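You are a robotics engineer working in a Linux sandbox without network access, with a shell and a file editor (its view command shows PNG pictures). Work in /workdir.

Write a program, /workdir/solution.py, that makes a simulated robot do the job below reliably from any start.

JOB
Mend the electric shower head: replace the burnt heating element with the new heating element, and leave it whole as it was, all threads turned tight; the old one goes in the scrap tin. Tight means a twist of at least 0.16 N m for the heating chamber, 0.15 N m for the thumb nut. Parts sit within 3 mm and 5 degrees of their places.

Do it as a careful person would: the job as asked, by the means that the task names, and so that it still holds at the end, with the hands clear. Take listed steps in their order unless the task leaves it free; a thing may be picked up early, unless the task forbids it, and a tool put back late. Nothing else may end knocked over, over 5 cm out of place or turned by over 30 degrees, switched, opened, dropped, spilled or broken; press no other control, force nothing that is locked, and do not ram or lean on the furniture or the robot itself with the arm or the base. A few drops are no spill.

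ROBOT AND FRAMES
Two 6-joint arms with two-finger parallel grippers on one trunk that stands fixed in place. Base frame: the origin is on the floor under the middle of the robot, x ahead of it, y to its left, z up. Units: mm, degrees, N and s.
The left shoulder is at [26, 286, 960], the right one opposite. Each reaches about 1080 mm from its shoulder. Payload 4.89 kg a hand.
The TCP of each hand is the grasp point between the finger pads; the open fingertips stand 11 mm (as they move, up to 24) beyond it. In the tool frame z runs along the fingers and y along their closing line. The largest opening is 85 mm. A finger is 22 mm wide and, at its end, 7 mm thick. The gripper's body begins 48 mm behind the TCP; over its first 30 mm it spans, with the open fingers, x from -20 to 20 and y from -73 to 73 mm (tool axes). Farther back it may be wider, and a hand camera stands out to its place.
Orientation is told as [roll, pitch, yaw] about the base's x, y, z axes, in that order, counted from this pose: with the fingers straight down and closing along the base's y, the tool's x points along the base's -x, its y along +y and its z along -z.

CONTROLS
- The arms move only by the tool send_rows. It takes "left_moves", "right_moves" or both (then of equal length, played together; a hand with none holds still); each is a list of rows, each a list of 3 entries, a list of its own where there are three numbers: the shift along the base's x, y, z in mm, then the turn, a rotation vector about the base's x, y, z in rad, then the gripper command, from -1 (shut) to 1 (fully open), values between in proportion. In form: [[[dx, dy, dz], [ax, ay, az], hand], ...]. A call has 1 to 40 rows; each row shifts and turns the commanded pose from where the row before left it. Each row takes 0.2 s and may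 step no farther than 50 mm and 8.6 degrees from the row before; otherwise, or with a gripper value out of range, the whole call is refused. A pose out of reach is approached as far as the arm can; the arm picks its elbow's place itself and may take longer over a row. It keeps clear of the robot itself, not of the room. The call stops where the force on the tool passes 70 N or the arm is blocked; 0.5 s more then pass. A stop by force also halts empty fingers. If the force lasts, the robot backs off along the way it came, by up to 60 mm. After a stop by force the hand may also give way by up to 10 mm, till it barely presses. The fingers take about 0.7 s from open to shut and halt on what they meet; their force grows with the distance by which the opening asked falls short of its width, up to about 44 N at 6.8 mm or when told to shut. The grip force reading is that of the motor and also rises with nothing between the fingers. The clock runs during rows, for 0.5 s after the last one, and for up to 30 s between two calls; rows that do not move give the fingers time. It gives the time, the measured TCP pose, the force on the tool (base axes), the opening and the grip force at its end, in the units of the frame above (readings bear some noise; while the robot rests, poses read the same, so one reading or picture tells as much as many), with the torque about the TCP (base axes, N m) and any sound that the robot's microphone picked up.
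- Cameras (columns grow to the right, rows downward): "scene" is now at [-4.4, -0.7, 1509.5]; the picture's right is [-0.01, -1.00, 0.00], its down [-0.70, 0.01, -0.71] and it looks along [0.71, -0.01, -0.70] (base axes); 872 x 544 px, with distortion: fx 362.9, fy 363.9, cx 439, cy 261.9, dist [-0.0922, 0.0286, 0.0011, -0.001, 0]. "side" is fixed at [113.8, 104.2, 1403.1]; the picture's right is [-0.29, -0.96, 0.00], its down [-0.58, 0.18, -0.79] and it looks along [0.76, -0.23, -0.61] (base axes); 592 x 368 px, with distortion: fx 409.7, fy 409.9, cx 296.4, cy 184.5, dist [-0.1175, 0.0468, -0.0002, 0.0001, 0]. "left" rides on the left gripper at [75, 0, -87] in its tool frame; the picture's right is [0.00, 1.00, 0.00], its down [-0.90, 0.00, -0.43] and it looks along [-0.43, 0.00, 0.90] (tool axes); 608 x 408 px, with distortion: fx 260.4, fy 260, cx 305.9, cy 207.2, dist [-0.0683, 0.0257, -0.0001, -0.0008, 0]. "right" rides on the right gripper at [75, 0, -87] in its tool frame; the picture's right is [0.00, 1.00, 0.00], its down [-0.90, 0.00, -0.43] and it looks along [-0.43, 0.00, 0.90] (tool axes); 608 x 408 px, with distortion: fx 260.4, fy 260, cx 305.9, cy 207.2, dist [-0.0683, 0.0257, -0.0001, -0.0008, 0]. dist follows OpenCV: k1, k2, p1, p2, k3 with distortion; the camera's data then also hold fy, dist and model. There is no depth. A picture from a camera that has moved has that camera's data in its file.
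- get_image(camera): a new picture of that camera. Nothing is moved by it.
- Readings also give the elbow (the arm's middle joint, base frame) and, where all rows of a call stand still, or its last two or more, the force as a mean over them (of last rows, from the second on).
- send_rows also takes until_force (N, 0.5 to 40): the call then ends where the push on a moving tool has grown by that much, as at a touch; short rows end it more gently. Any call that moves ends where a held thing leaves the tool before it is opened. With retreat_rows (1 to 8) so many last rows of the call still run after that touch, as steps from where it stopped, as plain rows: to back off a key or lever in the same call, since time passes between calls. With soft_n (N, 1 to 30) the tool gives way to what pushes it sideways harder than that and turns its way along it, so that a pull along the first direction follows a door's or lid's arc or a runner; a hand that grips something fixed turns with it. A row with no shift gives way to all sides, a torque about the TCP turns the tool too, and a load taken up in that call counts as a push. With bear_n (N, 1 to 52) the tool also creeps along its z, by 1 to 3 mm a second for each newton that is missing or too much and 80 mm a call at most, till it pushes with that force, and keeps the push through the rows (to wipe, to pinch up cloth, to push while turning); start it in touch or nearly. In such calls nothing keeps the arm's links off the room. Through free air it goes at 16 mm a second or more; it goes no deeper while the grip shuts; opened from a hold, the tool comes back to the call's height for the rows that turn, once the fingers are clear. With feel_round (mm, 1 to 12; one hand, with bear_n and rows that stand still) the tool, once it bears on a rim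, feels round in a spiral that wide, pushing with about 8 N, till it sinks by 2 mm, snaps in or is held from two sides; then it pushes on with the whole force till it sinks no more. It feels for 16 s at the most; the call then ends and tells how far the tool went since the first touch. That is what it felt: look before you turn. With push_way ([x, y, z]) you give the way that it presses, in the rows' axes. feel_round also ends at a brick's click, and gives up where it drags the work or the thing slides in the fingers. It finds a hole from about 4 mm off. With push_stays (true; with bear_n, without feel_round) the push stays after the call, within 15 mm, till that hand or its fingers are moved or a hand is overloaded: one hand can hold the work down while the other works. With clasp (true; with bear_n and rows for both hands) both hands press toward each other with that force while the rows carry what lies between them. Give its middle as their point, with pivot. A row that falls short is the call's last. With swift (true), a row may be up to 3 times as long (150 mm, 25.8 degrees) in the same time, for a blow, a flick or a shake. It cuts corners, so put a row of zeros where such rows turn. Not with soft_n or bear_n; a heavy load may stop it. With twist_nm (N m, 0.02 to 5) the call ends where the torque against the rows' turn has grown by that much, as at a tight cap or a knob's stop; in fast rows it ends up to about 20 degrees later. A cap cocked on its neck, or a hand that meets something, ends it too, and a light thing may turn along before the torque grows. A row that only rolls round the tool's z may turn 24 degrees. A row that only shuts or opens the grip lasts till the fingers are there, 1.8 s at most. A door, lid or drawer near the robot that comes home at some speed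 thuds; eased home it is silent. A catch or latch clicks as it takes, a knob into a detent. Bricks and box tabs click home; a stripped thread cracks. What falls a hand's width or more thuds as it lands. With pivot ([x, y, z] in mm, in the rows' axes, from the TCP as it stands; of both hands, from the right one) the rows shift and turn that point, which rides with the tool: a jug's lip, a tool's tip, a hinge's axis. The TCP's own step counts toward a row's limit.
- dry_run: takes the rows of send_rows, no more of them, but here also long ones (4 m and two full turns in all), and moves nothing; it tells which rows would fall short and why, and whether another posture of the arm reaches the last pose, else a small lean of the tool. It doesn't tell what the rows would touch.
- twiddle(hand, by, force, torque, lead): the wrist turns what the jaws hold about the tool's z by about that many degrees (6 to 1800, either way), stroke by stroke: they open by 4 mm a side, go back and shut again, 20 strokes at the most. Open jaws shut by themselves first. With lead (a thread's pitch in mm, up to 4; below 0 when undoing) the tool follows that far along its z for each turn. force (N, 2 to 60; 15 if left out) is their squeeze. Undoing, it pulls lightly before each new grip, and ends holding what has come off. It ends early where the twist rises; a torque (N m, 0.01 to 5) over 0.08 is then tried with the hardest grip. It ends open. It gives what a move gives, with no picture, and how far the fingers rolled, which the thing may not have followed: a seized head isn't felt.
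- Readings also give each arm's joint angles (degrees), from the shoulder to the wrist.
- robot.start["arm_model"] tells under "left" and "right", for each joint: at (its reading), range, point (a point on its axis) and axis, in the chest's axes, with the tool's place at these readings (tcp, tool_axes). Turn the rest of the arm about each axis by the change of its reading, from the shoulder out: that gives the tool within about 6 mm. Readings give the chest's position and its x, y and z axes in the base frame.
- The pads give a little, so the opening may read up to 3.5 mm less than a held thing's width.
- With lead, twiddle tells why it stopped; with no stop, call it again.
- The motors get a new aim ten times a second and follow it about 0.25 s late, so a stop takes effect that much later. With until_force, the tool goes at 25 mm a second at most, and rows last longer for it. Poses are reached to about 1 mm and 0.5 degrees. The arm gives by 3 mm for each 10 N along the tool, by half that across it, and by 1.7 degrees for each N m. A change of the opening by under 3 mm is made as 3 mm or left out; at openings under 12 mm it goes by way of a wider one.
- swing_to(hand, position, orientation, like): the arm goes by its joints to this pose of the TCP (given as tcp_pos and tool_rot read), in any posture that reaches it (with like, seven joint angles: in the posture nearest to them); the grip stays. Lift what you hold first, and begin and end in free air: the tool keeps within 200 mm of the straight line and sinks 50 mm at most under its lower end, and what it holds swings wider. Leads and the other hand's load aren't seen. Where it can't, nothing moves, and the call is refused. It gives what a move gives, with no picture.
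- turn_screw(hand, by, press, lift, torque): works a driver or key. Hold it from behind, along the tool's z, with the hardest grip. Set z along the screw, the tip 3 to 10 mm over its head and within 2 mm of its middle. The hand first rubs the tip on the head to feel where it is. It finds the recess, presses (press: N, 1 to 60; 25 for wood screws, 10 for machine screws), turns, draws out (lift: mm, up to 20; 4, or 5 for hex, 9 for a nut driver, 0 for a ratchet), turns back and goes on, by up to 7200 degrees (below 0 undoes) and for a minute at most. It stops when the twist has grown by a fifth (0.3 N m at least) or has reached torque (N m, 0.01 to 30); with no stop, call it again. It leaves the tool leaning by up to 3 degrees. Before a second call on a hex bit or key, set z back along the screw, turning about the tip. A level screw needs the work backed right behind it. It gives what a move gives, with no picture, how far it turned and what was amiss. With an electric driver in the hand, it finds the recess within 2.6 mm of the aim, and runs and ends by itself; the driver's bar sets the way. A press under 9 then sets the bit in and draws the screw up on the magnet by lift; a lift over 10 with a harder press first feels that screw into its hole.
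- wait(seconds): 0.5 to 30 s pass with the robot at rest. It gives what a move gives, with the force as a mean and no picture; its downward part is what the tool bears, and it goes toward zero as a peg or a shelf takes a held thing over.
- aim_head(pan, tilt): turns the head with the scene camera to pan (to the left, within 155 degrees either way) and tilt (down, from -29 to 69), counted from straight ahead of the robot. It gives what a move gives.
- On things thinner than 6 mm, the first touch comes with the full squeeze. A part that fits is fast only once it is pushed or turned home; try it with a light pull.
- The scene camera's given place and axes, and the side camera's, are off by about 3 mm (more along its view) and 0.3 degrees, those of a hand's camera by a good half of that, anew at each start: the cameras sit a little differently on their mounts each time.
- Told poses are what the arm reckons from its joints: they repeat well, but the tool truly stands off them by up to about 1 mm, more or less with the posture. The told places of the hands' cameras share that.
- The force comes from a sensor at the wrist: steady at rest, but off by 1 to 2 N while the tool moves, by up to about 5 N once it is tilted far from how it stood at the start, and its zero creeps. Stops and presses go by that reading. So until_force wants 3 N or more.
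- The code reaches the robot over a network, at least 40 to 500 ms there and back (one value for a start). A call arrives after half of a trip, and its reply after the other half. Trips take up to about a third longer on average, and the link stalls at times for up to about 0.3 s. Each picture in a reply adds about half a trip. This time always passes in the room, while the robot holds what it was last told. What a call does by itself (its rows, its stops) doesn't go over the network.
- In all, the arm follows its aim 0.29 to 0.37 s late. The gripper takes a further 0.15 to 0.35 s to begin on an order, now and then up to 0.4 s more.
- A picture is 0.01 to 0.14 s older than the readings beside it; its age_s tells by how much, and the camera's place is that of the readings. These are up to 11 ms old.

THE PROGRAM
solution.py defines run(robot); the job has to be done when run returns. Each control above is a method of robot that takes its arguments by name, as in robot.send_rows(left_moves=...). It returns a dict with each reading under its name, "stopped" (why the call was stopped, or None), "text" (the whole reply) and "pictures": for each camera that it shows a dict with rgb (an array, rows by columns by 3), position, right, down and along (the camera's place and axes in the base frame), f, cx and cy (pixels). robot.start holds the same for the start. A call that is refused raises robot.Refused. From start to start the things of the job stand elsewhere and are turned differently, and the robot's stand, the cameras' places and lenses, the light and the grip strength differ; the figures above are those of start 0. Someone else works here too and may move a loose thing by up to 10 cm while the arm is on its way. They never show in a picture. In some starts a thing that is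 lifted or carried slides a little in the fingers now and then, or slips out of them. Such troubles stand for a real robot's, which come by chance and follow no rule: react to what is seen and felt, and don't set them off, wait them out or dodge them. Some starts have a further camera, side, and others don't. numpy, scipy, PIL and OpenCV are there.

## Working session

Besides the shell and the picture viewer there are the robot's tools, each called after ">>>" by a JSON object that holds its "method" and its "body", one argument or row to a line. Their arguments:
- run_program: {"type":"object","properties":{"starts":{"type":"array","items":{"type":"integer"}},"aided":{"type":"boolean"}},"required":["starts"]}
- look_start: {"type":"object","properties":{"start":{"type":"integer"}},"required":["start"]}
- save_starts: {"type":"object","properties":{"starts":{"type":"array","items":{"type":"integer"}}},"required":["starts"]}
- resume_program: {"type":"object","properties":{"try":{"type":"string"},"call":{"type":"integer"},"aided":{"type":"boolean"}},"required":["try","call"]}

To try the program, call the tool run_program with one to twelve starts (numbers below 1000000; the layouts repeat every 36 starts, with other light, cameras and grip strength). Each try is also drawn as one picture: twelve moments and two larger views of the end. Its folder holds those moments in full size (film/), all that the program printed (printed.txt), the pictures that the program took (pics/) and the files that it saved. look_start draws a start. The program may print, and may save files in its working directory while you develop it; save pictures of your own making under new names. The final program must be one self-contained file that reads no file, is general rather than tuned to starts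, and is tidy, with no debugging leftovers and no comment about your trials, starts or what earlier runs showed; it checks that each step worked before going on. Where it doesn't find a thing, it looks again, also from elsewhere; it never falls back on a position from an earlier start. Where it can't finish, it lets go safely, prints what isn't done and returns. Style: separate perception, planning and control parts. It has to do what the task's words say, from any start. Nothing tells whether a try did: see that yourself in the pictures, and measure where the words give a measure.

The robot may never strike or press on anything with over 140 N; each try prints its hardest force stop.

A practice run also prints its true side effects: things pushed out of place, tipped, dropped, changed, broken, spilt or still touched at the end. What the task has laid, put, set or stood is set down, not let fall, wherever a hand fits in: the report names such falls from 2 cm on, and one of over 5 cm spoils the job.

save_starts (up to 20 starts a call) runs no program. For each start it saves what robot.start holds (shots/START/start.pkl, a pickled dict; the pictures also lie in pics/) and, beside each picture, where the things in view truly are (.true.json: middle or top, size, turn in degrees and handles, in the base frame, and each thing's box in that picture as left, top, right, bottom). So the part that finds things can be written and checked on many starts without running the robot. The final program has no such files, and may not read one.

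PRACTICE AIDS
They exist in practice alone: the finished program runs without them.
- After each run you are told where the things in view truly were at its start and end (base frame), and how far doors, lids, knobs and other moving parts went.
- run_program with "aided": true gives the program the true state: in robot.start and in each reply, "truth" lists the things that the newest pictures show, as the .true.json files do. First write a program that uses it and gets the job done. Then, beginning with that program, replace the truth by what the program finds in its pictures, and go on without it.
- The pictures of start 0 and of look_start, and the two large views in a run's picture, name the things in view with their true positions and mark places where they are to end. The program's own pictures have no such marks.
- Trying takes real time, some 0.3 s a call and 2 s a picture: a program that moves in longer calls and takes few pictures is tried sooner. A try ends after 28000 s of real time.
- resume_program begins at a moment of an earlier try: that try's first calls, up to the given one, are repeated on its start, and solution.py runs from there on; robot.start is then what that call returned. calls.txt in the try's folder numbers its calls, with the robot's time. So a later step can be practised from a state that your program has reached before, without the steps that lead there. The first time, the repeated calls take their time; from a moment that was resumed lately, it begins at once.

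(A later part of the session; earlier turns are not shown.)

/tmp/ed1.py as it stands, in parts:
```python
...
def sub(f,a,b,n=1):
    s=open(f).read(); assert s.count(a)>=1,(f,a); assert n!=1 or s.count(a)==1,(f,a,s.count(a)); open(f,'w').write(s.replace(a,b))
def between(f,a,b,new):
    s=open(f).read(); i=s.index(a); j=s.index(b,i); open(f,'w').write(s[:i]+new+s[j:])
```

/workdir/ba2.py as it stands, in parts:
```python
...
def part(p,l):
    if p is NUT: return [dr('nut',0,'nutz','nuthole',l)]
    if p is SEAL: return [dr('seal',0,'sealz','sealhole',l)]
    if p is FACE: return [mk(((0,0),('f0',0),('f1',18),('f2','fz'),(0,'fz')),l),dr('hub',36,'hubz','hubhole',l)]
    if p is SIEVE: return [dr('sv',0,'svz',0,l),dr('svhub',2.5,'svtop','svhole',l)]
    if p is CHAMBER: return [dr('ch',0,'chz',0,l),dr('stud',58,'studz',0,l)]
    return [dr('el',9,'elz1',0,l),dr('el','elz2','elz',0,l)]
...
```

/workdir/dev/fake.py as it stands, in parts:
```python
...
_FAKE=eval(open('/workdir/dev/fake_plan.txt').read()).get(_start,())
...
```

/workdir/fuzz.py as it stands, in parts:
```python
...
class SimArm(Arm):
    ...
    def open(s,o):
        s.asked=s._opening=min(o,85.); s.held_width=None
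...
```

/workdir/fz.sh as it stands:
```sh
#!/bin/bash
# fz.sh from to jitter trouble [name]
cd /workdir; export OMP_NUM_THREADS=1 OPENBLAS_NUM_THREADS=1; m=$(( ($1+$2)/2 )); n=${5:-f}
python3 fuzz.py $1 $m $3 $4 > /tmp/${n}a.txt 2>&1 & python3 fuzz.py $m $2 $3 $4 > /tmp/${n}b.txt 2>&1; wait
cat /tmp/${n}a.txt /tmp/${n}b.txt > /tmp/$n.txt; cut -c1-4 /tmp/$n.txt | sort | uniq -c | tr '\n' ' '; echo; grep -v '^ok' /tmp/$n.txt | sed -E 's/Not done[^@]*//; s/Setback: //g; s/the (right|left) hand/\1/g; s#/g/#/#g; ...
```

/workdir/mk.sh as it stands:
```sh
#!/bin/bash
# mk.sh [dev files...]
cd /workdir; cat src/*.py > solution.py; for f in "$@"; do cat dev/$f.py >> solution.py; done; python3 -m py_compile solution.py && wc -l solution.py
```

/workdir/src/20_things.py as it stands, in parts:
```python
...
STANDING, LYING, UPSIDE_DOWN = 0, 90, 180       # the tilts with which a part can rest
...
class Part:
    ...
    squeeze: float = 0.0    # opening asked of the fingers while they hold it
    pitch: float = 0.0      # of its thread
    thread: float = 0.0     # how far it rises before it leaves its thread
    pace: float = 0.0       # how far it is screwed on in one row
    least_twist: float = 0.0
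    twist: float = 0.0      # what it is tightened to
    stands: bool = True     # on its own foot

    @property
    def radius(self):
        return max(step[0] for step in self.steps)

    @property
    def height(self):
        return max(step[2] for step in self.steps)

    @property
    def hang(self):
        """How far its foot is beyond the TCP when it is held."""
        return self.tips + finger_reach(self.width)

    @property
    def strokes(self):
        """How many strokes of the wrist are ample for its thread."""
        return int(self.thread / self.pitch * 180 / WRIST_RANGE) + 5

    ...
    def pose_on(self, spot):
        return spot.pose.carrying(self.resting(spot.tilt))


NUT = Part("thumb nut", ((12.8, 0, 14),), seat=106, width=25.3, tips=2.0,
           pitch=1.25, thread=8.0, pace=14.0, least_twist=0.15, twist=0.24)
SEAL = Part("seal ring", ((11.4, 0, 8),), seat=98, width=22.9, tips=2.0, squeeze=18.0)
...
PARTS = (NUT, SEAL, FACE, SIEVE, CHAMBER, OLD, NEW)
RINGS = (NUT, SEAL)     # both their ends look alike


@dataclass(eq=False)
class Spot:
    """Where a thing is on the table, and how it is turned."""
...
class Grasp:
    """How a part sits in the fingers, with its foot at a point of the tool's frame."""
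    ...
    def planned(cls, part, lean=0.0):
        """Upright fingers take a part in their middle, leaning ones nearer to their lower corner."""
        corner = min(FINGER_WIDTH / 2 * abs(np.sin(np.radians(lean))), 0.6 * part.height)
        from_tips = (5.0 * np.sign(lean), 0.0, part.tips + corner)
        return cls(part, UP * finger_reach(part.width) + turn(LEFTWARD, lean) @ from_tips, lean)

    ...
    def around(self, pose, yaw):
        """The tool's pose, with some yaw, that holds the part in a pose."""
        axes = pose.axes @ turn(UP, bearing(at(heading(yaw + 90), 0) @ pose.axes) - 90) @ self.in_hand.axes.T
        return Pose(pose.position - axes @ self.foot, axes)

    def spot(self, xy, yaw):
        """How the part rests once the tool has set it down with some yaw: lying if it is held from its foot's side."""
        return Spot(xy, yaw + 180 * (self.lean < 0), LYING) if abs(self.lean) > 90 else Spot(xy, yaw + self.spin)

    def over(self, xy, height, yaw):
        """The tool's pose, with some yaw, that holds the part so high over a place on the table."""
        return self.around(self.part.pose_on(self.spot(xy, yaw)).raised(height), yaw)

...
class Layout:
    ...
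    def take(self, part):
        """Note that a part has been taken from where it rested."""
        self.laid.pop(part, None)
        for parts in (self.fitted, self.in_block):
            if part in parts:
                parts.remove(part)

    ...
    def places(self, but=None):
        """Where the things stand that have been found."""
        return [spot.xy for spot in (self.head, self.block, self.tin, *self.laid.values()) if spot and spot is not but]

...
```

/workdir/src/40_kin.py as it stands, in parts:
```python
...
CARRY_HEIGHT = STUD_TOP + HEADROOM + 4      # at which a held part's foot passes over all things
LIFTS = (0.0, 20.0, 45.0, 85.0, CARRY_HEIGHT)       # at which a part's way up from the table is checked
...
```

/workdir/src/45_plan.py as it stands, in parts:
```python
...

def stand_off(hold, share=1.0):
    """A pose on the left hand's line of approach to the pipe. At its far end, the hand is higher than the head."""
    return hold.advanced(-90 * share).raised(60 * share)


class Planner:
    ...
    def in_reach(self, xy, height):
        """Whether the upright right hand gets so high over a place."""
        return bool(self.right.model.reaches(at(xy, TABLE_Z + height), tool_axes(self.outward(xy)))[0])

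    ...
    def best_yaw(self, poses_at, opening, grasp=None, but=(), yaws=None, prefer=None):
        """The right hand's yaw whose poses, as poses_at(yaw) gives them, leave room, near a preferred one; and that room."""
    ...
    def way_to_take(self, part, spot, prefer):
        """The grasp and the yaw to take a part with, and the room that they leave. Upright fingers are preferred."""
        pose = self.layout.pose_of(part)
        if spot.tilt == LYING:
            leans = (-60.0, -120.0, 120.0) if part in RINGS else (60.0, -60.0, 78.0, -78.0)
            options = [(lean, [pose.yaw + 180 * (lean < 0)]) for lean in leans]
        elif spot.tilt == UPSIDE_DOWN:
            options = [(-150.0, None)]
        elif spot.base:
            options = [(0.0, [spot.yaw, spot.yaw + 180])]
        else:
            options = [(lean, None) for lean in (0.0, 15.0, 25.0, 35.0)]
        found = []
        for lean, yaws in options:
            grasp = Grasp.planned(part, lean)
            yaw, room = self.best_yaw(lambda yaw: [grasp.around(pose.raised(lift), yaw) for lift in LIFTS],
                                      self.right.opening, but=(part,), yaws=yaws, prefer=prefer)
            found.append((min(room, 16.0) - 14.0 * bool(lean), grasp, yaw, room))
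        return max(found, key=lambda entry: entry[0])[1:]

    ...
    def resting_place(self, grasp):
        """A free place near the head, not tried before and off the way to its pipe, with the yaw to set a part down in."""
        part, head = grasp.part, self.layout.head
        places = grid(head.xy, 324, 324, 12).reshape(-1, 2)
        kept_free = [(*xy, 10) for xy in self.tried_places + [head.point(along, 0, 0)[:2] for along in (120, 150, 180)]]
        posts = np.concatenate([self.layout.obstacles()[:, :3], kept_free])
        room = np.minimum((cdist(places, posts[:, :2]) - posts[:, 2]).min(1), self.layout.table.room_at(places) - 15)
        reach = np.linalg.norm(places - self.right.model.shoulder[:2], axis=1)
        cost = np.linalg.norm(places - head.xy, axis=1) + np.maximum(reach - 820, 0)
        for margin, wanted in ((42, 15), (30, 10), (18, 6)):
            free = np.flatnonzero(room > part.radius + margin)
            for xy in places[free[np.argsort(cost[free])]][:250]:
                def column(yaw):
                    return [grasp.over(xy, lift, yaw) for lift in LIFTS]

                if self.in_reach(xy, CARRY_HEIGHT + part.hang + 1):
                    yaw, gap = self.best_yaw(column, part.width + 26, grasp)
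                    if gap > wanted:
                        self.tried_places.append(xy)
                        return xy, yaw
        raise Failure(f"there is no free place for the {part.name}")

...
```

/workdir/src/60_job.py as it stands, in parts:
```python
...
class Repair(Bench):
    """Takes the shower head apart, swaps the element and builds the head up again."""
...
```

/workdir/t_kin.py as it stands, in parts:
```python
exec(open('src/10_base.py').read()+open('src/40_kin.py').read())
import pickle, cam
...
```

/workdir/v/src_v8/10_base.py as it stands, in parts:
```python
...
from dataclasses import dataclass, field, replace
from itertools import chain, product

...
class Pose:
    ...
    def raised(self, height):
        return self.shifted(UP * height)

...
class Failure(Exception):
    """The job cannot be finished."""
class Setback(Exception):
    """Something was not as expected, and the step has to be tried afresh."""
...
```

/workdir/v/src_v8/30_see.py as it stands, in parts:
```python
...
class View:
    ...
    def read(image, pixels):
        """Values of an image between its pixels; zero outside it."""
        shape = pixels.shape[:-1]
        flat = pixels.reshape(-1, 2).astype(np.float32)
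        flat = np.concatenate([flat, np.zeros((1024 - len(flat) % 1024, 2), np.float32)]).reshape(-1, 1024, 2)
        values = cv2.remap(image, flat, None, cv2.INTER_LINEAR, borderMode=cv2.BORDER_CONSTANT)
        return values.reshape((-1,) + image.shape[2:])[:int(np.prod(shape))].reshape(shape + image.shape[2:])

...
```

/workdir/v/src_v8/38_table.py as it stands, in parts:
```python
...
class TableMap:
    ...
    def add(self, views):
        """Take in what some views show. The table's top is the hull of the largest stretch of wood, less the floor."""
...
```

```bash
cd /workdir; cat > /tmp/e33.py <<'EOF'
exec(open('/tmp/ed1.py').read())
f='src/20_things.py'
sub(f,'''RINGS = (NUT, SEAL)     # both their ends look alike
''','''RINGS = (NUT, SEAL)     # both their ends look alike
RING_LEAN = -60.0       # of fingers that take a ring from its edge and stand it up, with the camera uppermost
''')
between(f,'''    def spot(self, xy, yaw):''','''    def over(self''','''    @property
    def lays(self):
        """Whether the part is set down on its edge, because the hand would meet the table if it were stood up."""
        return self.part in RINGS and not RING_LEAN <= self.lean < 45

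    def spot(self, xy, yaw):
        """How the part rests once the tool has set it down with some yaw."""
        return Spot(xy, yaw + 180 * (self.lean < 0), LYING) if self.lays else Spot(xy, yaw + self.spin)

''')
f='src/45_plan.py'
sub(f,'''def stand_off(hold''','''def way_up(grasp, pose, yaw):
    """The tool's poses, with some yaw, as it lifts a part from a pose."""
    return [grasp.around(pose.raised(lift), yaw) for lift in LIFTS]


def stand_off(hold''')
sub(f,"(-60.0, -120.0, 120.0) if part in RINGS","(RING_LEAN, 90.0, -90.0, 60.0, 120.0, -120.0) if part in RINGS")
between(f,"            yaw, room = self.best_yaw(lambda yaw: [grasp.around(pose.raised(lift)","        return max(found, key=lambda entry: entry[0])[1:]",'''            yaw, room = self.best_yaw(partial(way_up, grasp, pose), self.right.opening, but=(part,), yaws=yaws, prefer=prefer)
            found.append((min(room, 16.0) - 14.0 * bool(lean) - 10.0 * grasp.lays, grasp, yaw, room))
''')
between(f,"        for margin, wanted in ((42, 15)","        raise Failure(f\"there is no free place",'''
        def poses_at(xy, yaw):
            pose = part.pose_on(grasp.spot(xy, yaw))
            again = way_up(Grasp.planned(part, RING_LEAN), pose, pose.yaw + 180) if grasp.lays else []
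            return way_up(grasp, pose, yaw) + again

        for margin, wanted in ((42, 15), (30, 10), (18, 6)):
            free = np.flatnonzero(room > part.radius + margin)
            for xy in places[free[np.argsort(cost[free])]][:250]:
                if self.in_reach(xy, CARRY_HEIGHT + part.hang + 1):
                    yaw, gap = self.best_yaw(partial(poses_at, xy), part.width + 26, grasp)
                    if gap > wanted:
                        self.tried_places.append(xy)
                        return xy, yaw
''')
sub('src/10_base.py',"from itertools","from functools import partial\nfrom itertools")
EOF
python3 /tmp/e33.py; time W=420 ./fz.sh 0 60 15 3; grep -o "lean -\?[0-9]*" /tmp/f.txt | sort | uniq -c
```

```text
      4 FAIL      55 ok         1 warn 
FAIL 2 L2 2s 420 slip thumb nut [ 758. -205.] lying 90 | right has no free way. @nut:pick_up/over_part/hover/pose_over/release_head/go_left | right has no free way. @get_clear/release_head/go_left | Stopped: right has no free way. @get_clear/release_head/go_left
FAIL 17 L17 3s 443 slip thumb nut [905.   4.] lying 90 | right has no free way. @nut:pick_up/over_part/hover/pose_over/release_head/go_left | right has no free way. @get_clear/release_head/go_left | Stopped: right has no free way. @get_clear/release_head/go_left
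warn 50 L2 8s 1344 drew 16 mm 0 deg | slip thumb nut [ 759. -191.] lying 90 | slip: lean 90    | slip: lean -60    
FAIL 56 L8 12s 961 slip seal ring [ 751. -105.] lying 90 | right has no free way. @ring:pick_up/over_part/hover/pose_over/release_head/go_left | right has no free way. @get_clear/release_head/go_left | Stopped: right has no free way. @get_clear/release_head/go_left
FAIL 57 L9 2s 415 slip thumb nut [777.  58.] lying 90 | right has no free way. @nut:pick_up/over_part/hover/pose_over/release_head/go_left | right has no free way. @get_clear/release_head/go_left | Stopped: right has no free way. @get_clear/release_head/go_left
      1 lean -120
     46 lean -60
      2 lean -90
      4 lean 120
      1 lean 35
     12 lean 90
real	4m12.687s
user	8m2.649s
sys	0m1.592s
```

```bash
cd /workdir; time W=420 ./fz.sh 0 60 15 4; grep -o "lean -\?[0-9]*" /tmp/f.txt | sort | uniq -c
```

```text
     60 warn 
warn 0 L0 9s 1279 the thumb nut slipped. @nut:g/put_on/flip/start_over/lay_aside/let_go/rise | slip: lean -150  | slip: lean -60  
warn 1 L1 8s 1277 the thumb nut slipped. @nut:g/put_on/flip/start_over/lay_aside/let_go/rise | slip: lean -150  | slip: lean -60  
warn 2 L2 8s 1376 the thumb nut slipped. @nut:g/put_on/flip/start_over/lay_aside/let_go/rise | slip: lean -150  | slip: lean -60  
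warn 3 L3 8s 1235 the thumb nut slipped. @nut:g/put_on/flip/start_over/lay_aside/let_go/rise | slip: lean -150  | slip: lean -60  
warn 4 L4 8s 1271 the thumb nut slipped. @nut:g/put_on/flip/start_over/lay_aside/let_go/rise | slip: lean -150  | slip: lean -60  
warn 5 L5 9s 1332 the thumb nut slipped. @nut:g/put_on/flip/start_over/lay_aside/let_go/rise | slip: lean -150  | slip: lean -60  
warn 6 L6 10s 1281 the thumb nut slipped. @nut:g/put_on/flip/start_over/lay_aside/let_go/rise | slip: lean -150  | slip: lean -60  
warn 7 L7 8s 1335 the thumb nut slipped. @nut:g/put_on/flip/start_over/lay_aside/let_go/rise | slip: lean -150  | slip: lean -60  
warn 8 L8 9s 1253 the thumb nut slipped. @nut:g/put_on/flip/start_over/lay_aside/let_go/rise | slip: lean -150  | slip: lean -60  
warn 9 L9 10s 1327 the thumb nut slipped. @nut:g/put_on/flip/start_over/lay_aside/let_go/rise | slip: lean -150  | slip: lean -60  
warn 10 L10 8s 1238 the thumb nut slipped. @nut:g/put_on/flip/start_over/lay_aside/let_go/rise | slip: lean -150  | slip: lean -60  
warn 11 L11 8s 1314 the thumb nut slipped. @nut:g/put_on/flip/start_over/lay_aside/let_go/rise | slip: lean -150  | slip: lean -60  
warn 12 L12 9s 1360 the thumb nut slipped. @nut:g/put_on/flip/start_over/lay_aside/let_go/rise | slip: lean -150  | slip: lean -60  
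warn 13 L13 9s 1395 the thumb nut slipped. @nut:g/put_on/flip/start_over/lay_aside/let_go/rise | slip: lean -150  | slip: lean -60  
warn 14 L14 9s 1309 the thumb nut slipped. @nut:g/put_on/flip/start_over/lay_aside/let_go/rise | slip: lean -150  | slip: lean -60  
warn 15 L15 8s 1319 the thumb nut slipped. @nut:g/put_on/flip/start_over/lay_aside/let_go/rise | slip: lean -150  | slip: lean -60  
warn 16 L16 8s 1332 the thumb nut slipped. @nut:g/put_on/flip/start_over/lay_aside/let_go/rise | slip: lean -150  | slip: lean -60  
warn 17 L17 13s 1370 the thumb nut slipped. @nut:g/put_on/flip/start_over/lay_aside/let_go/rise | slip: lean -150  | slip: lean -60  
warn 18 L18 7s 1310 the thumb nut slipped. @nut:g/put_on/flip/start_over/lay_aside/let_go/rise | slip: lean -150  | slip: lean -60  
warn 19 L19 7s 1384 the thumb nut slipped. @nut:g/put_on/flip/start_over/lay_aside/let_go/rise | slip: lean -150  | slip: lean -60  
warn 20 L20 7s 1368 the thumb nut slipped. @nut:g/put_on/flip/start_over/lay_aside/let_go/rise | slip: lean -150  | slip: lean -60  
warn 21 L27 9s 1563 the thumb nut slipped. @nut:g/put_on/flip/start_over/lay_aside/let_go/rise | slip: lean -150  | slip: lean -60   | slip: lean 25   
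warn 22 L34 8s 1314 the thumb nut slipped. @nut:g/put_on/flip/start_over/lay_aside/let_go/rise | slip: lean -150  | slip: lean -60  
warn 23 L0 8s 1336 the thumb nut slipped. @nut:g/put_on/flip/start_over/lay_aside/let_go/rise | slip: lean -150  | slip: lean -60  
warn 24 L1 7s 1261 the thumb nut slipped. @nut:g/put_on/flip/start_over/lay_aside/let_go/rise | slip: lean -150  | slip: lean -60  
warn 25 L20 7s 1251 the thumb nut slipped. @nut:g/put_on/flip/start_over/lay_aside/let_go/rise | slip: lean -150  | slip: lean -60  
warn 26 L21 15s 1463 the thumb nut slipped. @nut:g/put_on/flip/start_over/lay_aside/let_go/rise | slip: lean -150  | slip: lean -60  
warn 27 L22 17s 1521 the thumb nut slipped. @nut:g/put_on/flip/start_over/lay_aside/let_go/rise | slip: lean -150  | slip: lean -60  
warn 28 L23 9s 1343 the thumb nut slipped. @nut:g/put_on/flip/start_over/lay_aside/let_go/rise | slip: lean -150  | slip: lean -60  
warn 29 L24 8s 1318 the thumb nut slipped. @nut:g/put_on/flip/start_over/lay_aside/let_go/rise | slip: lean -150  | slip: lean -60  
warn 30 L25 9s 1353 the thumb nut slipped. @nut:g/put_on/flip/start_over/lay_aside/let_go/rise | slip: lean -150  | slip: lean -60  
warn 31 L26 8s 1314 the thumb nut slipped. @nut:g/put_on/flip/start_over/lay_aside/let_go/rise | slip: lean -150  | slip: lean -60  
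warn 32 L27 9s 1469 the thumb nut slipped. @nut:g/put_on/flip/start_over/lay_aside/let_go/rise | slip: lean -150  | slip: lean -60   | slip: lean 35   
warn 33 L28 10s 1372 the thumb nut slipped. @nut:g/put_on/flip/start_over/lay_aside/let_go/rise | slip: lean -150  | slip: lean -60  
warn 34 L29 8s 1299 the thumb nut slipped. @nut:g/put_on/flip/start_over/lay_aside/let_go/rise | slip: lean -150  | slip: lean -60  
warn 35 L30 10s 1292 the thumb nut slipped. @nut:g/put_on/flip/start_over/lay_aside/let_go/rise | slip: lean -150  | slip: lean -60  
warn 36 L14 8s 1360 the thumb nut slipped. @nut:g/put_on/flip/start_over/lay_aside/let_go/rise | slip: lean -150  | slip: lean -60  
warn 37 L21 14s 1430 the thumb nut slipped. @nut:g/put_on/flip/start_over/lay_aside/let_go/rise | slip: lean -150  | slip: lean -60  
warn 38 L24 8s 1270 the thumb nut slipped. @nut:g/put_on/flip/start_over/lay_aside/let_go/rise | slip: lean -150  | slip: lean -60  
warn 39 L25 8s 1296 the thumb nut slipped. @nut:g/put_on/flip/start_over/lay_aside/let_go/rise | slip: lean -150  | slip: lean -60  
warn 40 L26 8s 1370 the thumb nut slipped. @nut:g/put_on/flip/start_over/lay_aside/let_go/rise | slip: lean -150  | slip: lean -60  
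warn 41 L27 8s 1321 the thumb nut slipped. @nut:g/put_on/flip/start_over/lay_aside/let_go/rise | slip: lean -150  | slip: lean -60  
warn 42 L28 10s 1373 the thumb nut slipped. @nut:g/put_on/flip/start_over/lay_aside/let_go/rise | slip: lean -150  | slip: lean -60  
warn 43 L29 9s 1328 the thumb nut slipped. @nut:g/put_on/flip/start_over/lay_aside/let_go/rise | slip: lean -150  | slip: lean -60  
warn 44 L30 9s 1389 the thumb nut slipped. @nut:g/put_on/flip/start_over/lay_aside/let_go/rise | slip: lean -150  | slip: lean -60  
warn 45 L31 7s 1456 the thumb nut slipped. @nut:g/put_on/flip/start_over/lay_aside/let_go/rise | slip: lean -150  | slip: lean -60  
warn 46 L32 10s 1267 the thumb nut slipped. @nut:g/put_on/flip/start_over/lay_aside/let_go/rise | slip: lean -150  | slip: lean -60  
warn 47 L33 10s 1347 the thumb nut slipped. @nut:g/put_on/flip/start_over/lay_aside/let_go/rise | slip: lean -150  | slip: lean -60  
warn 48 L0 9s 1287 the thumb nut slipped. @nut:g/put_on/flip/start_over/lay_aside/let_go/rise | slip: lean -150  | slip: lean -60  
warn 49 L1 8s 1260 the thumb nut slipped. @nut:g/put_on/flip/start_over/lay_aside/let_go/rise | slip: lean -150  | slip: lean -60  
warn 50 L2 8s 1462 drew 15 mm 0 deg | the thumb nut slipped. @nut:g/put_on/flip/start_over/lay_aside/let_go/rise | slip: lean -150   | slip: lean -60   
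warn 51 L3 8s 1365 the thumb nut slipped. @nut:g/put_on/flip/start_over/lay_aside/let_go/rise | slip: lean -150  | slip: lean -60  
warn 52 L4 8s 1367 the thumb nut slipped. @nut:g/put_on/flip/start_over/lay_aside/let_go/rise | slip: lean -150  | slip: lean -60  
warn 53 L5 9s 1321 the thumb nut slipped. @nut:g/put_on/flip/start_over/lay_aside/let_go/rise | slip: lean -150  | slip: lean -60  
warn 54 L6 10s 1252 the thumb nut slipped. @nut:g/put_on/flip/start_over/lay_aside/let_go/rise | slip: lean -150  | slip: lean -60  
warn 55 L7 9s 1283 the thumb nut slipped. @nut:g/put_on/flip/start_over/lay_aside/let_go/rise | slip: lean -150  | slip: lean -60  
warn 56 L8 9s 1287 the thumb nut slipped. @nut:g/put_on/flip/start_over/lay_aside/let_go/rise | slip: lean -150  | slip: lean -60  
warn 57 L9 9s 1392 the thumb nut slipped. @nut:g/put_on/flip/start_over/lay_aside/let_go/rise | slip: lean -150  | slip: lean -60  
warn 58 L10 7s 1226 the thumb nut slipped. @nut:g/put_on/flip/start_over/lay_aside/let_go/rise | slip: lean -150  | slip: lean -60  
warn 59 L11 8s 1306 the thumb nut slipped. @nut:g/put_on/flip/start_over/lay_aside/let_go/rise | slip: lean -150  | slip: lean -60  
     60 lean -150
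     60 lean -60
      1 lean 25
      1 lean 35
real	4m30.436s
user	8m43.746s
sys	0m1.713s
```

```bash
cd /workdir; cat >> dev/fake.py <<'EOF'
_lay3=Repair.lay_aside
def _lay4(self,part):
    lays=self.grasp.lays; _lay3(self,part); key='flip '+part.name
    if key in _FAKE and key not in _done:
        _done.add(key); self.layout.laid[part].tilt=180
    elif lays and _FAKE.get(key)=='lose' and 'lose'+key not in _done:
        _done.add('lose'+key); self.layout.take(part); raise Setback('FAKE lost')
Repair.lay_aside=_lay4
EOF
python3 - <<'EOF'
p=eval(open('/workdir/dev/fake_plan.txt').read())
N,S='flip thumb nut','flip seal ring'
p.update({460:{N:1},461:{N:1,S:1},462:{N:1},463:{S:'lose'},464:{N:'lose'},465:{S:'lose',N:'lose'},466:{N:'lose'},467:{S:'lose',N:'lose'},468:{S:'lose',N:'lose'}})
open('/workdir/dev/fake_plan.txt','w').write(repr(p))
EOF
./mk.sh log fake
```

```text
2265 solution.py
```

>>> {"method": "run_program", "body": {
  "starts": [441,442,449,460,461,463,464,465,467,468],
  "aided": true
}}

```text
start 441: the program ran to its end; ended at 385 s after 162 calls; force stops 0; side effects: none; picture: runs/029_start441/film.png
truly, at the start (base frame, mm): shower body middle [746.0, -14.0, 765.0], turned -50.0 degrees; spray face middle [757.0, -26.0, 814.0], turned -50.0 degrees; new heating element middle [626.0, 198.0, 775.0], turned -27.0 degrees; thumb nut middle [757.0, -26.0, 853.0], turned -50.0 degrees; scrap tin top [1012.0, -142.0, 744.0], turned -78.0 degrees; spares block middle [626.0, 198.0, 750.0], turned -27.0 degrees
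truly, at the end (base frame, mm): shower body middle [749.0, -13.0, 765.0], turned -50.0 degrees; spray face middle [759.0, -25.0, 814.0], turned -50.0 degrees; seal ring middle [759.0, -25.0, 842.0], turned -50.0 degrees; new heating element middle [626.0, 198.0, 775.0], turned -27.0 degrees; thumb nut middle [944.0, -107.0, 753.0], turned 166.0 degrees; scrap tin top [1012.0, -142.0, 744.0], turned -78.0 degrees; spares block middle [626.0, 198.0, 750.0], turned -27.0 degrees; woven napkin middle [570.0, 531.0, 768.0], its own corners [[625.0, 546.0, 765.0], [527.0, 523.0, 740.0], [583.0, 448.0, 740.0], [668.0, 562.0, 740.0]], 23% lying open
[82] Setback: FAKE drop.
[162] Stopped: the thumb nut is nowhere to be seen. Not done: take off the thumb nut, take off the seal ring, take off the spray face, take off the sieve disc, take off the heating chamber, scrap the burnt heating element, plug in the new heating element, put back the heating chamber, put back the sieve disc, put back the spray face, put back the seal ring, put back the thumb nut.

start 442: the program ran to its end; ended at 1032 s after 457 calls; force stops 0; side effects: none; picture: runs/029_start442/film.png
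truly, at the start (base frame, mm): shower body middle [744.0, -82.0, 765.0], turned -1.0 degrees; spray face middle [760.0, -82.0, 814.0], turned -1.0 degrees; seal ring middle [760.0, -82.0, 842.0], turned -1.0 degrees; new heating element middle [655.0, 77.0, 775.0], turned -29.0 degrees; thumb nut middle [760.0, -82.0, 853.0], turned -1.0 degrees; scrap tin top [1023.0, -250.0, 744.0], turned -31.0 degrees; spares block middle [655.0, 77.0, 750.0], turned -29.0 degrees; woven napkin middle [605.0, 425.0, 768.0], its own corners [[661.0, 440.0, 765.0], [562.0, 417.0, 740.0], [618.0, 342.0, 740.0], [703.0, 456.0, 740.0]], 23% lying open; scrap tin middle [1023.0, -250.0, 756.0], turned -31.0 degrees
truly, at the end (base frame, mm): shower body middle [744.0, -84.0, 765.0], turned -1.0 degrees; spray face middle [760.0, -84.0, 814.0], turned -10.0 degrees; seal ring middle [761.0, -84.0, 842.0], turned 69.0 degrees; new heating element middle [760.0, -85.0, 780.0], turned 0.0 degrees; heating chamber middle [760.0, -85.0, 804.0], turned 25.0 degrees; thumb nut middle [760.0, -85.0, 853.0], turned -124.0 degrees; burnt heating element middle [1008.0, -251.0, 757.0], turned -52.0 degrees; scrap tin top [1023.0, -250.0, 744.0], turned -31.0 degrees; spares block middle [655.0, 77.0, 750.0], turned -29.0 degrees; woven napkin middle [605.0, 425.0, 768.0], its own corners [[661.0, 440.0, 765.0], [562.0, 417.0, 740.0], [618.0, 342.0, 740.0], [703.0, 456.0, 740.0]], 23% lying open; leaflet middle [1032.0, 107.0, 873.0], turned -42.0 degrees; scrap tin middle [1023.0, -250.0, 756.0], turned -31.0 degrees
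[82] Setback: FAKE drop.
[105] Setback: the thumb nut may have leant on the spray face's hub.
[292] Setback: the sieve disc was not where it had been.
[337] Setback: FAKE drop.
[365] Setback: the seal ring may have leant on the spray face's hub.

start 449: the program ran to its end; ended at 921 s after 462 calls; force stops 0; side effects: none; picture: runs/029_start449/film.png
truly, at the start (base frame, mm): shower body middle [801.0, -77.0, 765.0], turned 22.0 degrees; spray face middle [817.0, -71.0, 814.0], turned 22.0 degrees; seal ring middle [817.0, -71.0, 842.0], turned 22.0 degrees; new heating element middle [609.0, 105.0, 775.0], turned -36.0 degrees; thumb nut middle [817.0, -71.0, 853.0], turned 22.0 degrees; scrap tin top [1019.0, -235.0, 744.0], turned -72.0 degrees; spares block middle [609.0, 105.0, 750.0], turned -36.0 degrees; woven napkin middle [570.0, 460.0, 768.0], its own corners [[625.0, 475.0, 765.0], [527.0, 453.0, 740.0], [583.0, 377.0, 740.0], [668.0, 491.0, 740.0]], 23% lying open
truly, at the end (base frame, mm): shower body middle [801.0, -77.0, 765.0], turned 21.0 degrees; spray face middle [817.0, -71.0, 814.0], turned 11.0 degrees; new heating element middle [817.0, -71.0, 780.0], turned 23.0 degrees; heating chamber middle [817.0, -71.0, 804.0], turned 14.0 degrees; thumb nut middle [817.0, -71.0, 853.0], turned 103.0 degrees; burnt heating element middle [1010.0, -241.0, 757.0], turned -68.0 degrees; scrap tin top [1019.0, -235.0, 744.0], turned -72.0 degrees; leaflet middle [986.0, 120.0, 873.0], turned -46.0 degrees; woven napkin middle [570.0, 460.0, 768.0], its own corners [[625.0, 475.0, 765.0], [527.0, 453.0, 740.0], [583.0, 377.0, 740.0], [668.0, 491.0, 740.0]], 23% lying open; scrap tin middle [1019.0, -235.0,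 756.0], turned -72.0 degrees; spares block middle [609.0, 105.0, 750.0], turned -36.0 degrees
[85] Setback: FAKE drop.
[113] Setback: FAKE drop.
[142] Setback: the seal ring may have leant on the spray face's hub.

start 460: the program ran to its end; ended at 1020 s after 508 calls; force stops 0; side effects: none; picture: runs/029_start460/film.png
truly, at the start (base frame, mm): shower body middle [809.0, -125.0, 765.0], turned 13.0 degrees; spray face middle [825.0, -121.0, 814.0], turned 13.0 degrees; seal ring middle [825.0, -121.0, 842.0], turned 13.0 degrees; new heating element middle [613.0, 120.0, 775.0], turned -49.0 degrees; thumb nut middle [825.0, -121.0, 853.0], turned 13.0 degrees; scrap tin top [985.0, -223.0, 744.0], turned -64.0 degrees; spares block middle [613.0, 120.0, 750.0], turned -49.0 degrees
truly, at the end (base frame, mm): shower body middle [808.0, -123.0, 765.0], turned 13.0 degrees; spray face middle [825.0, -119.0, 814.0], turned -150.0 degrees; seal ring middle [824.0, -119.0, 842.0], turned -176.0 degrees; new heating element middle [825.0, -119.0, 780.0], turned 13.0 degrees; heating chamber middle [825.0, -119.0, 804.0], turned 43.0 degrees; thumb nut middle [825.0, -119.0, 853.0], turned 109.0 degrees; burnt heating element middle [959.0, -187.0, 756.0], turned 114.0 degrees; scrap tin top [985.0, -224.0, 744.0], turned -64.0 degrees; scrap tin middle [985.0, -224.0, 756.0], turned -64.0 degrees; woven napkin middle [570.0, 460.0, 768.0], its own corners [[625.0, 475.0, 765.0], [527.0, 453.0, 740.0], [583.0, 377.0, 740.0], [668.0, 491.0, 740.0]], 23% lying open; leaflet middle [998.0, 146.0, 873.0], turned -59.0 degrees; spares block middle [613.0, 119.0, 750.0], turned -49.0 degrees
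[284] Setback: what the right hand held has slipped out.
[313] Setback: the seal ring was not where it had been.
[415] Setback: the thumb nut was not where it had been.

start 461: the program ran to its end; ended at 1785 s after 807 calls; force stops 0; side effects: none; picture: runs/029_start461/film.png
truly, at the start (base frame, mm): shower body middle [755.0, -11.0, 765.0], turned -23.0 degrees; spray face middle [770.0, -17.0, 814.0], turned -23.0 degrees; seal ring middle [770.0, -17.0, 842.0], turned -23.0 degrees; new heating element middle [614.0, 132.0, 775.0], turned -41.0 degrees; thumb nut middle [770.0, -17.0, 853.0], turned -23.0 degrees; scrap tin top [991.0, -247.0, 744.0], turned -32.0 degrees; spares block middle [614.0, 132.0, 750.0], turned -41.0 degrees; woven napkin middle [570.0, 460.0, 768.0], its own corners [[625.0, 475.0, 765.0], [527.0, 453.0, 740.0], [583.0, 377.0, 740.0], [668.0, 491.0, 740.0]], 23% lying open; leaflet middle [969.0, 142.0, 873.0], turned -48.0 degrees
truly, at the end (base frame, mm): shower body middle [755.0, -11.0, 765.0], turned -24.0 degrees; spray face middle [770.0, -18.0, 814.0], turned 79.0 degrees; seal ring middle [770.0, -18.0, 842.0], turned -78.0 degrees; new heating element middle [770.0, -18.0, 780.0], turned -24.0 degrees; heating chamber middle [770.0, -18.0, 804.0], turned -92.0 degrees; thumb nut middle [714.0, 37.0, 747.0], turned 164.0 degrees; burnt heating element middle [966.0, -217.0, 756.0], turned -49.0 degrees; scrap tin top [991.0, -247.0, 744.0], turned -32.0 degrees; leaflet middle [969.0, 142.0, 873.0], turned -48.0 degrees; spares block middle [614.0, 132.0, 750.0], turned -41.0 degrees; woven napkin middle [570.0, 460.0, 768.0], its own corners [[625.0, 475.0, 765.0], [527.0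, 453.0, 740.0], [583.0, 377.0, 740.0], [668.0, 491.0, 740.0]], 23% lying open; scrap tin middle [991.0, -247.0, 756.0], turned -32.0 degrees
[581] Setback: the thumb nut did not meet the table.
[748] Setback: the fingers missed the thumb nut.
[757] Setback: the fingers missed the thumb nut.
[766] Setback: the fingers missed the thumb nut.
[775] Setback: the fingers missed the thumb nut.
[784] Setback: the fingers missed the thumb nut.
[793] Setback: the fingers missed the thumb nut.
[802] Setback: the fingers missed the thumb nut.
[802] Stopped: the fingers missed the thumb nut. Not done: put back the thumb nut.

start 463: the program ran to its end; ended at 1087 s after 452 calls; force stops 0; side effects: none; picture: runs/029_start463/film.png
truly, at the start (base frame, mm): shower body middle [852.0, -167.0, 765.0], turned -29.0 degrees; spray face middle [867.0, -175.0, 814.0], turned -29.0 degrees; seal ring middle [867.0, -175.0, 842.0], turned -29.0 degrees; new heating element middle [653.0, 3.0, 775.0], turned -35.0 degrees; thumb nut middle [867.0, -175.0, 853.0], turned -29.0 degrees; scrap tin top [1034.0, -317.0, 744.0], turned -13.0 degrees; woven napkin middle [605.0, 354.0, 768.0], its own corners [[661.0, 369.0, 765.0], [562.0, 347.0, 740.0], [618.0, 271.0, 740.0], [703.0, 385.0, 740.0]], 23% lying open; spares block middle [653.0, 3.0, 750.0], turned -35.0 degrees
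truly, at the end (base frame, mm): shower body middle [881.0, -213.0, 765.0], turned -31.0 degrees; spray face middle [895.0, -221.0, 814.0], turned -43.0 degrees; seal ring middle [894.0, -221.0, 842.0], turned -139.0 degrees; new heating element middle [895.0, -221.0, 780.0], turned -31.0 degrees; heating chamber middle [895.0, -221.0, 804.0], turned 163.0 degrees; thumb nut middle [895.0, -221.0, 853.0], turned -80.0 degrees; burnt heating element middle [1018.0, -312.0, 757.0], turned 79.0 degrees; scrap tin top [1034.0, -317.0, 744.0], turned -13.0 degrees; scrap tin middle [1034.0, -317.0, 756.0], turned -13.0 degrees; leaflet middle [1011.0, 37.0, 873.0], turned -57.0 degrees; woven napkin middle [605.0, 354.0, 768.0], its own corners [[661.0, 369.0, 765.0], [562.0, 347.0, 740.0], [618.0, 271.0, 740.0], [703.0, 385.0, 740.0]], 23% lying open; spares block middle [653.0, 2.0, 750.0], turned -35.0 degrees
[208] Setback: the shower head's pipe was not where it had been.
[328] Setback: FAKE lost.

start 464: the program ran to its end; ended at 1566 s after 681 calls; force stops 0; side effects: none; picture: runs/029_start464/film.png
truly, at the start (base frame, mm): shower body middle [702.0, -72.0, 765.0], turned 21.0 degrees; spray face middle [718.0, -66.0, 814.0], turned 21.0 degrees; seal ring middle [718.0, -66.0, 842.0], turned 21.0 degrees; new heating element middle [610.0, 106.0, 775.0], turned -60.0 degrees; thumb nut middle [718.0, -66.0, 853.0], turned 21.0 degrees; scrap tin top [1007.0, -222.0, 744.0], turned -72.0 degrees; spares block middle [610.0, 106.0, 750.0], turned -60.0 degrees; woven napkin middle [570.0, 460.0, 768.0], its own corners [[625.0, 475.0, 765.0], [527.0, 453.0, 740.0], [583.0, 377.0, 740.0], [668.0, 491.0, 740.0]], 23% lying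 open; leaflet middle [970.0, 134.0, 873.0], turned -57.0 degrees
truly, at the end (base frame, mm): shower body middle [703.0, -71.0, 765.0], turned 21.0 degrees; spray face middle [719.0, -65.0, 814.0], turned 107.0 degrees; seal ring middle [719.0, -65.0, 842.0], turned 39.0 degrees; new heating element middle [718.0, -65.0, 780.0], turned -157.0 degrees; heating chamber middle [718.0, -65.0, 804.0], turned 70.0 degrees; thumb nut middle [718.0, -65.0, 853.0], turned -29.0 degrees; burnt heating element middle [999.0, -218.0, 757.0], turned -63.0 degrees; scrap tin top [1007.0, -223.0, 744.0], turned -72.0 degrees; spares block middle [610.0, 106.0, 750.0], turned -60.0 degrees; woven napkin middle [570.0, 460.0, 768.0], its own corners [[625.0, 475.0, 765.0], [527.0, 453.0, 740.0], [583.0, 377.0, 740.0], [668.0, 491.0, 740.0]], 23% lying open; leaflet middle [970.0, 134.0, 873.0], turned -57.0 degrees; scrap tin middle [1007.0, -223.0, 756.0], turned -72.0 degrees
[316] Setback: FAKE lost.
[340] Setback: what the right hand held has slipped out.
[567] Setback: the thumb nut did not go into its place.

start 465: the program ran to its end; ended at 1658 s after 711 calls; force stops 0; side effects: none; picture: runs/029_start465/film.png
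truly, at the start (base frame, mm): shower body middle [782.0, -92.0, 765.0], turned 8.0 degrees; spray face middle [798.0, -90.0, 814.0], turned 8.0 degrees; seal ring middle [798.0, -90.0, 842.0], turned 8.0 degrees; new heating element middle [590.0, 192.0, 775.0], turned -54.0 degrees; thumb nut middle [798.0, -90.0, 853.0], turned 8.0 degrees; scrap tin top [1021.0, -158.0, 744.0], turned -53.0 degrees; spares block middle [590.0, 192.0, 750.0], turned -54.0 degrees; woven napkin middle [570.0, 531.0, 768.0], its own corners [[625.0, 546.0, 765.0], [527.0, 523.0, 740.0], [583.0, 448.0, 740.0], [668.0, 562.0, 740.0]], 23% lying open; leaflet middle [1001.0, 205.0, 873.0], turned -48.0 degrees
truly, at the end (base frame, mm): shower body middle [782.0, -90.0, 765.0], turned 7.0 degrees; spray face middle [799.0, -88.0, 814.0], turned 169.0 degrees; seal ring middle [799.0, -88.0, 842.0], turned 77.0 degrees; new heating element middle [799.0, -88.0, 780.0], turned 9.0 degrees; heating chamber middle [799.0, -88.0, 804.0], turned -4.0 degrees; thumb nut middle [799.0, -88.0, 853.0], turned 83.0 degrees; burnt heating element middle [1006.0, -152.0, 757.0], turned -53.0 degrees; scrap tin top [1021.0, -159.0, 744.0], turned -53.0 degrees; scrap tin middle [1021.0, -159.0, 756.0], turned -53.0 degrees; woven napkin middle [570.0, 531.0, 768.0], its own corners [[625.0, 546.0, 765.0], [527.0, 523.0, 740.0], [583.0, 448.0, 740.0], [668.0, 562.0, 740.0]], 23% lying open; leaflet middle [1001.0, 205.0, 873.0], turned -48.0 degrees; spares block middle [590.0, 192.0, 750.0], turned -54.0 degrees
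[305] Setback: FAKE lost.
[362] Setback: FAKE lost.
[601] Setback: the thumb nut did not go into its place.

start 467: the program ran to its end; ended at 1624 s after 740 calls; force stops 0; side effects: none; picture: runs/029_start467/film.png
truly, at the start (base frame, mm): shower body middle [767.0, -216.0, 765.0], turned -102.0 degrees; spray face middle [764.0, -232.0, 814.0], turned -102.0 degrees; seal ring middle [764.0, -232.0, 842.0], turned -102.0 degrees; new heating element middle [647.0, 29.0, 775.0], turned -19.0 degrees; thumb nut middle [764.0, -232.0, 853.0], turned -102.0 degrees; scrap tin top [1024.0, -343.0, 744.0], turned -48.0 degrees; spares block middle [647.0, 29.0, 750.0], turned -19.0 degrees; woven napkin middle [605.0, 354.0, 768.0], its own corners [[661.0, 369.0, 765.0], [562.0, 347.0, 740.0], [618.0, 271.0, 740.0], [703.0, 385.0, 740.0]], 23% lying open
truly, at the end (base frame, mm): shower body middle [764.0, -215.0, 765.0], turned -102.0 degrees; spray face middle [761.0, -231.0, 814.0], turned -143.0 degrees; seal ring middle [762.0, -231.0, 842.0], turned 60.0 degrees; new heating element middle [761.0, -231.0, 780.0], turned -103.0 degrees; heating chamber middle [761.0, -231.0, 804.0], turned -147.0 degrees; thumb nut middle [761.0, -231.0, 853.0], turned 49.0 degrees; burnt heating element middle [988.0, -316.0, 756.0], turned 132.0 degrees; scrap tin top [1024.0, -344.0, 744.0], turned -48.0 degrees; woven napkin middle [605.0, 354.0, 768.0], its own corners [[661.0, 369.0, 765.0], [562.0, 347.0, 740.0], [618.0, 271.0, 740.0], [703.0, 385.0, 740.0]], 23% lying open; scrap tin middle [1024.0, -344.0, 756.0], turned -48.0 degrees; spares block middle [647.0, 29.0, 750.0], turned -20.0 degrees; leaflet middle [1015.0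, 40.0, 873.0], turned -54.0 degrees
[273] Setback: the sieve disc was not where it had been.
[301] Setback: what the right hand held has slipped out.
[340] Setback: FAKE lost.
[402] Setback: FAKE lost.
[417] Setback: what the right hand held has slipped out.
[646] Setback: the thumb nut did not go into its place.
[658] Setback: what the right hand held has slipped out.

start 468: the program ran to its end; ended at 1046 s after 475 calls; force stops 0; side effects: none; picture: runs/029_start468/film.png
truly, at the start (base frame, mm): shower body middle [801.0, -66.0, 765.0], turned -20.0 degrees; spray face middle [816.0, -72.0, 814.0], turned -20.0 degrees; seal ring middle [816.0, -72.0, 842.0], turned -20.0 degrees; new heating element middle [588.0, 112.0, 775.0], turned -54.0 degrees; thumb nut middle [816.0, -72.0, 853.0], turned -20.0 degrees; scrap tin top [987.0, -240.0, 744.0], turned -42.0 degrees; spares block middle [588.0, 112.0, 750.0], turned -54.0 degrees; woven napkin middle [570.0, 460.0, 768.0], its own corners [[625.0, 475.0, 765.0], [527.0, 453.0, 740.0], [583.0, 377.0, 740.0], [668.0, 491.0, 740.0]], 23% lying open; leaflet middle [973.0, 134.0, 873.0], turned -51.0 degrees
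truly, at the end (base frame, mm): shower body middle [802.0, -66.0, 765.0], turned -20.0 degrees; spray face middle [817.0, -72.0, 814.0], turned -30.0 degrees; seal ring middle [818.0, -72.0, 842.0], turned -116.0 degrees; new heating element middle [818.0, -71.0, 780.0], turned -17.0 degrees; heating chamber middle [818.0, -71.0, 804.0], turned -79.0 degrees; thumb nut middle [818.0, -71.0, 853.0], turned -43.0 degrees; burnt heating element middle [949.0, -215.0, 756.0], turned 138.0 degrees; scrap tin top [987.0, -240.0, 744.0], turned -42.0 degrees; leaflet middle [973.0, 134.0, 873.0], turned -51.0 degrees; scrap tin middle [987.0, -240.0, 756.0], turned -42.0 degrees; woven napkin middle [570.0, 460.0, 768.0], its own corners [[625.0, 475.0, 765.0], [527.0, 453.0, 740.0], [583.0, 377.0, 740.0], [668.0, 491.0, 740.0]], 23% lying open; spares block middle [588.0, 112.0, 750.0], turned -55.0 degrees
[314] Setback: FAKE lost.
[371] Setback: FAKE lost.
```

```bash
cd /workdir; for s in 460 464 467; do grep -n -B2 -A6 "SAY.*slipped" runs/029_start$s/log.txt | grep -E "STOP|PIC|= find" | cut -c1-230; echo; done
```

```text
338-284 591 face:pick_up R n3 d[0.0,0.0,16.0] g0 > p[873.9,-325.0,818.3] y126 F[0.5,0.2,-0.6] T0.00 w0.0 STOP stopped in row 3 (right hand): the held thing left the tool; the commanded pose is now the measured one
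343-288 PIC d046 right face:locate/seek_part/seek | NOW spray face [872.0,-326.0,764.0] tilt 0 yaw 19.0
344-    = find_part Spot(872.8,-325.5,0.1) true spray face [872.0,-326.0] 19.0 (0.3s)

410-340 710 nut:g/g/put_on/over_head/_go2 R n11 d[-12.0,166.0,115.6] w[0,0,21] g0 > p[729.9,-229.0,897.6] y-92 F[-0.5,0.5,-0.9] T-0.01 w0.0 STOP stopped in row 6 (right hand): the held thing left the tool; the commanded pose is no
415-344 PIC d060 right nut:locate/seek_part/seek | NOW thumb nut [728.0,-231.0,747.0] tilt 180 yaw -35.0
416-    = find_part Spot(729.1,-230.9,-0.0) true thumb nut [728.0,-231.0] -35.0 (1.6s)

359-301 591 face:g/g/put_on/over_head/_go2 R n11 d[-96.8,157.6,116.0] w[0,0,-1] g0 > p[836.4,-348.1,934.8] y50 F[-0.1,0.1,0.4] T-0.02 w0.0 HEARD thud STOP stopped in row 7 (right hand): the held thing left the tool; the commanded 
363-304 PIC d049 right face:locate/seek_part/seek | NOW spray face [884.0,-404.0,764.0] tilt 0 yaw -98.0
364-    = find_part Spot(884.1,-403.9,0.5) true spray face [884.0,-404.0] -98.0 (0.3s)
366-306 PIC d050 right face:locate/seek_part/seek/find
507-417 814 nut:_lay4/g/g/_lay2/lay_aside/_go2 R n23 d[-254.7,59.4,-2.2] w[-72,-63,24] g0 > p[604.6,-66.7,781.9] y152 F[-0.3,0.5,-0.8] T-0.05 w0.0 STOP stopped in row 23 (right hand): the held thing left the tool; the commanded po
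512-421 PIC d074 right nut:locate/seek_part/seek | NOW thumb nut [619.0,-74.0,747.0] tilt 180 yaw 6.0
513-    = find_part Spot(619.3,-73.8,0.0) true thumb nut [619.0,-74.0] 6.0 (2.0s)
760-658 1433 nut:_lay4/g/g/_lay2/lay_aside/_go2 R n23 d[-375.5,106.2,-3.3] w[85,30,0] g0 > p[919.5,-256.3,907.9] y-70 F[-1.7,0.8,-0.3] T0.06 w0.0 HEARD thud STOP stopped in row 6 (right hand): the held thing left the tool; the com
765-662 PIC d082 right nut:locate/seek_part/seek | NOW thumb nut [879.0,-243.0,747.0] tilt 0 yaw -43.0
766-    = find_part Spot(879.1,-242.2,-0.0) true thumb nut [879.0,-243.0] -43.0 (2.0s)
```

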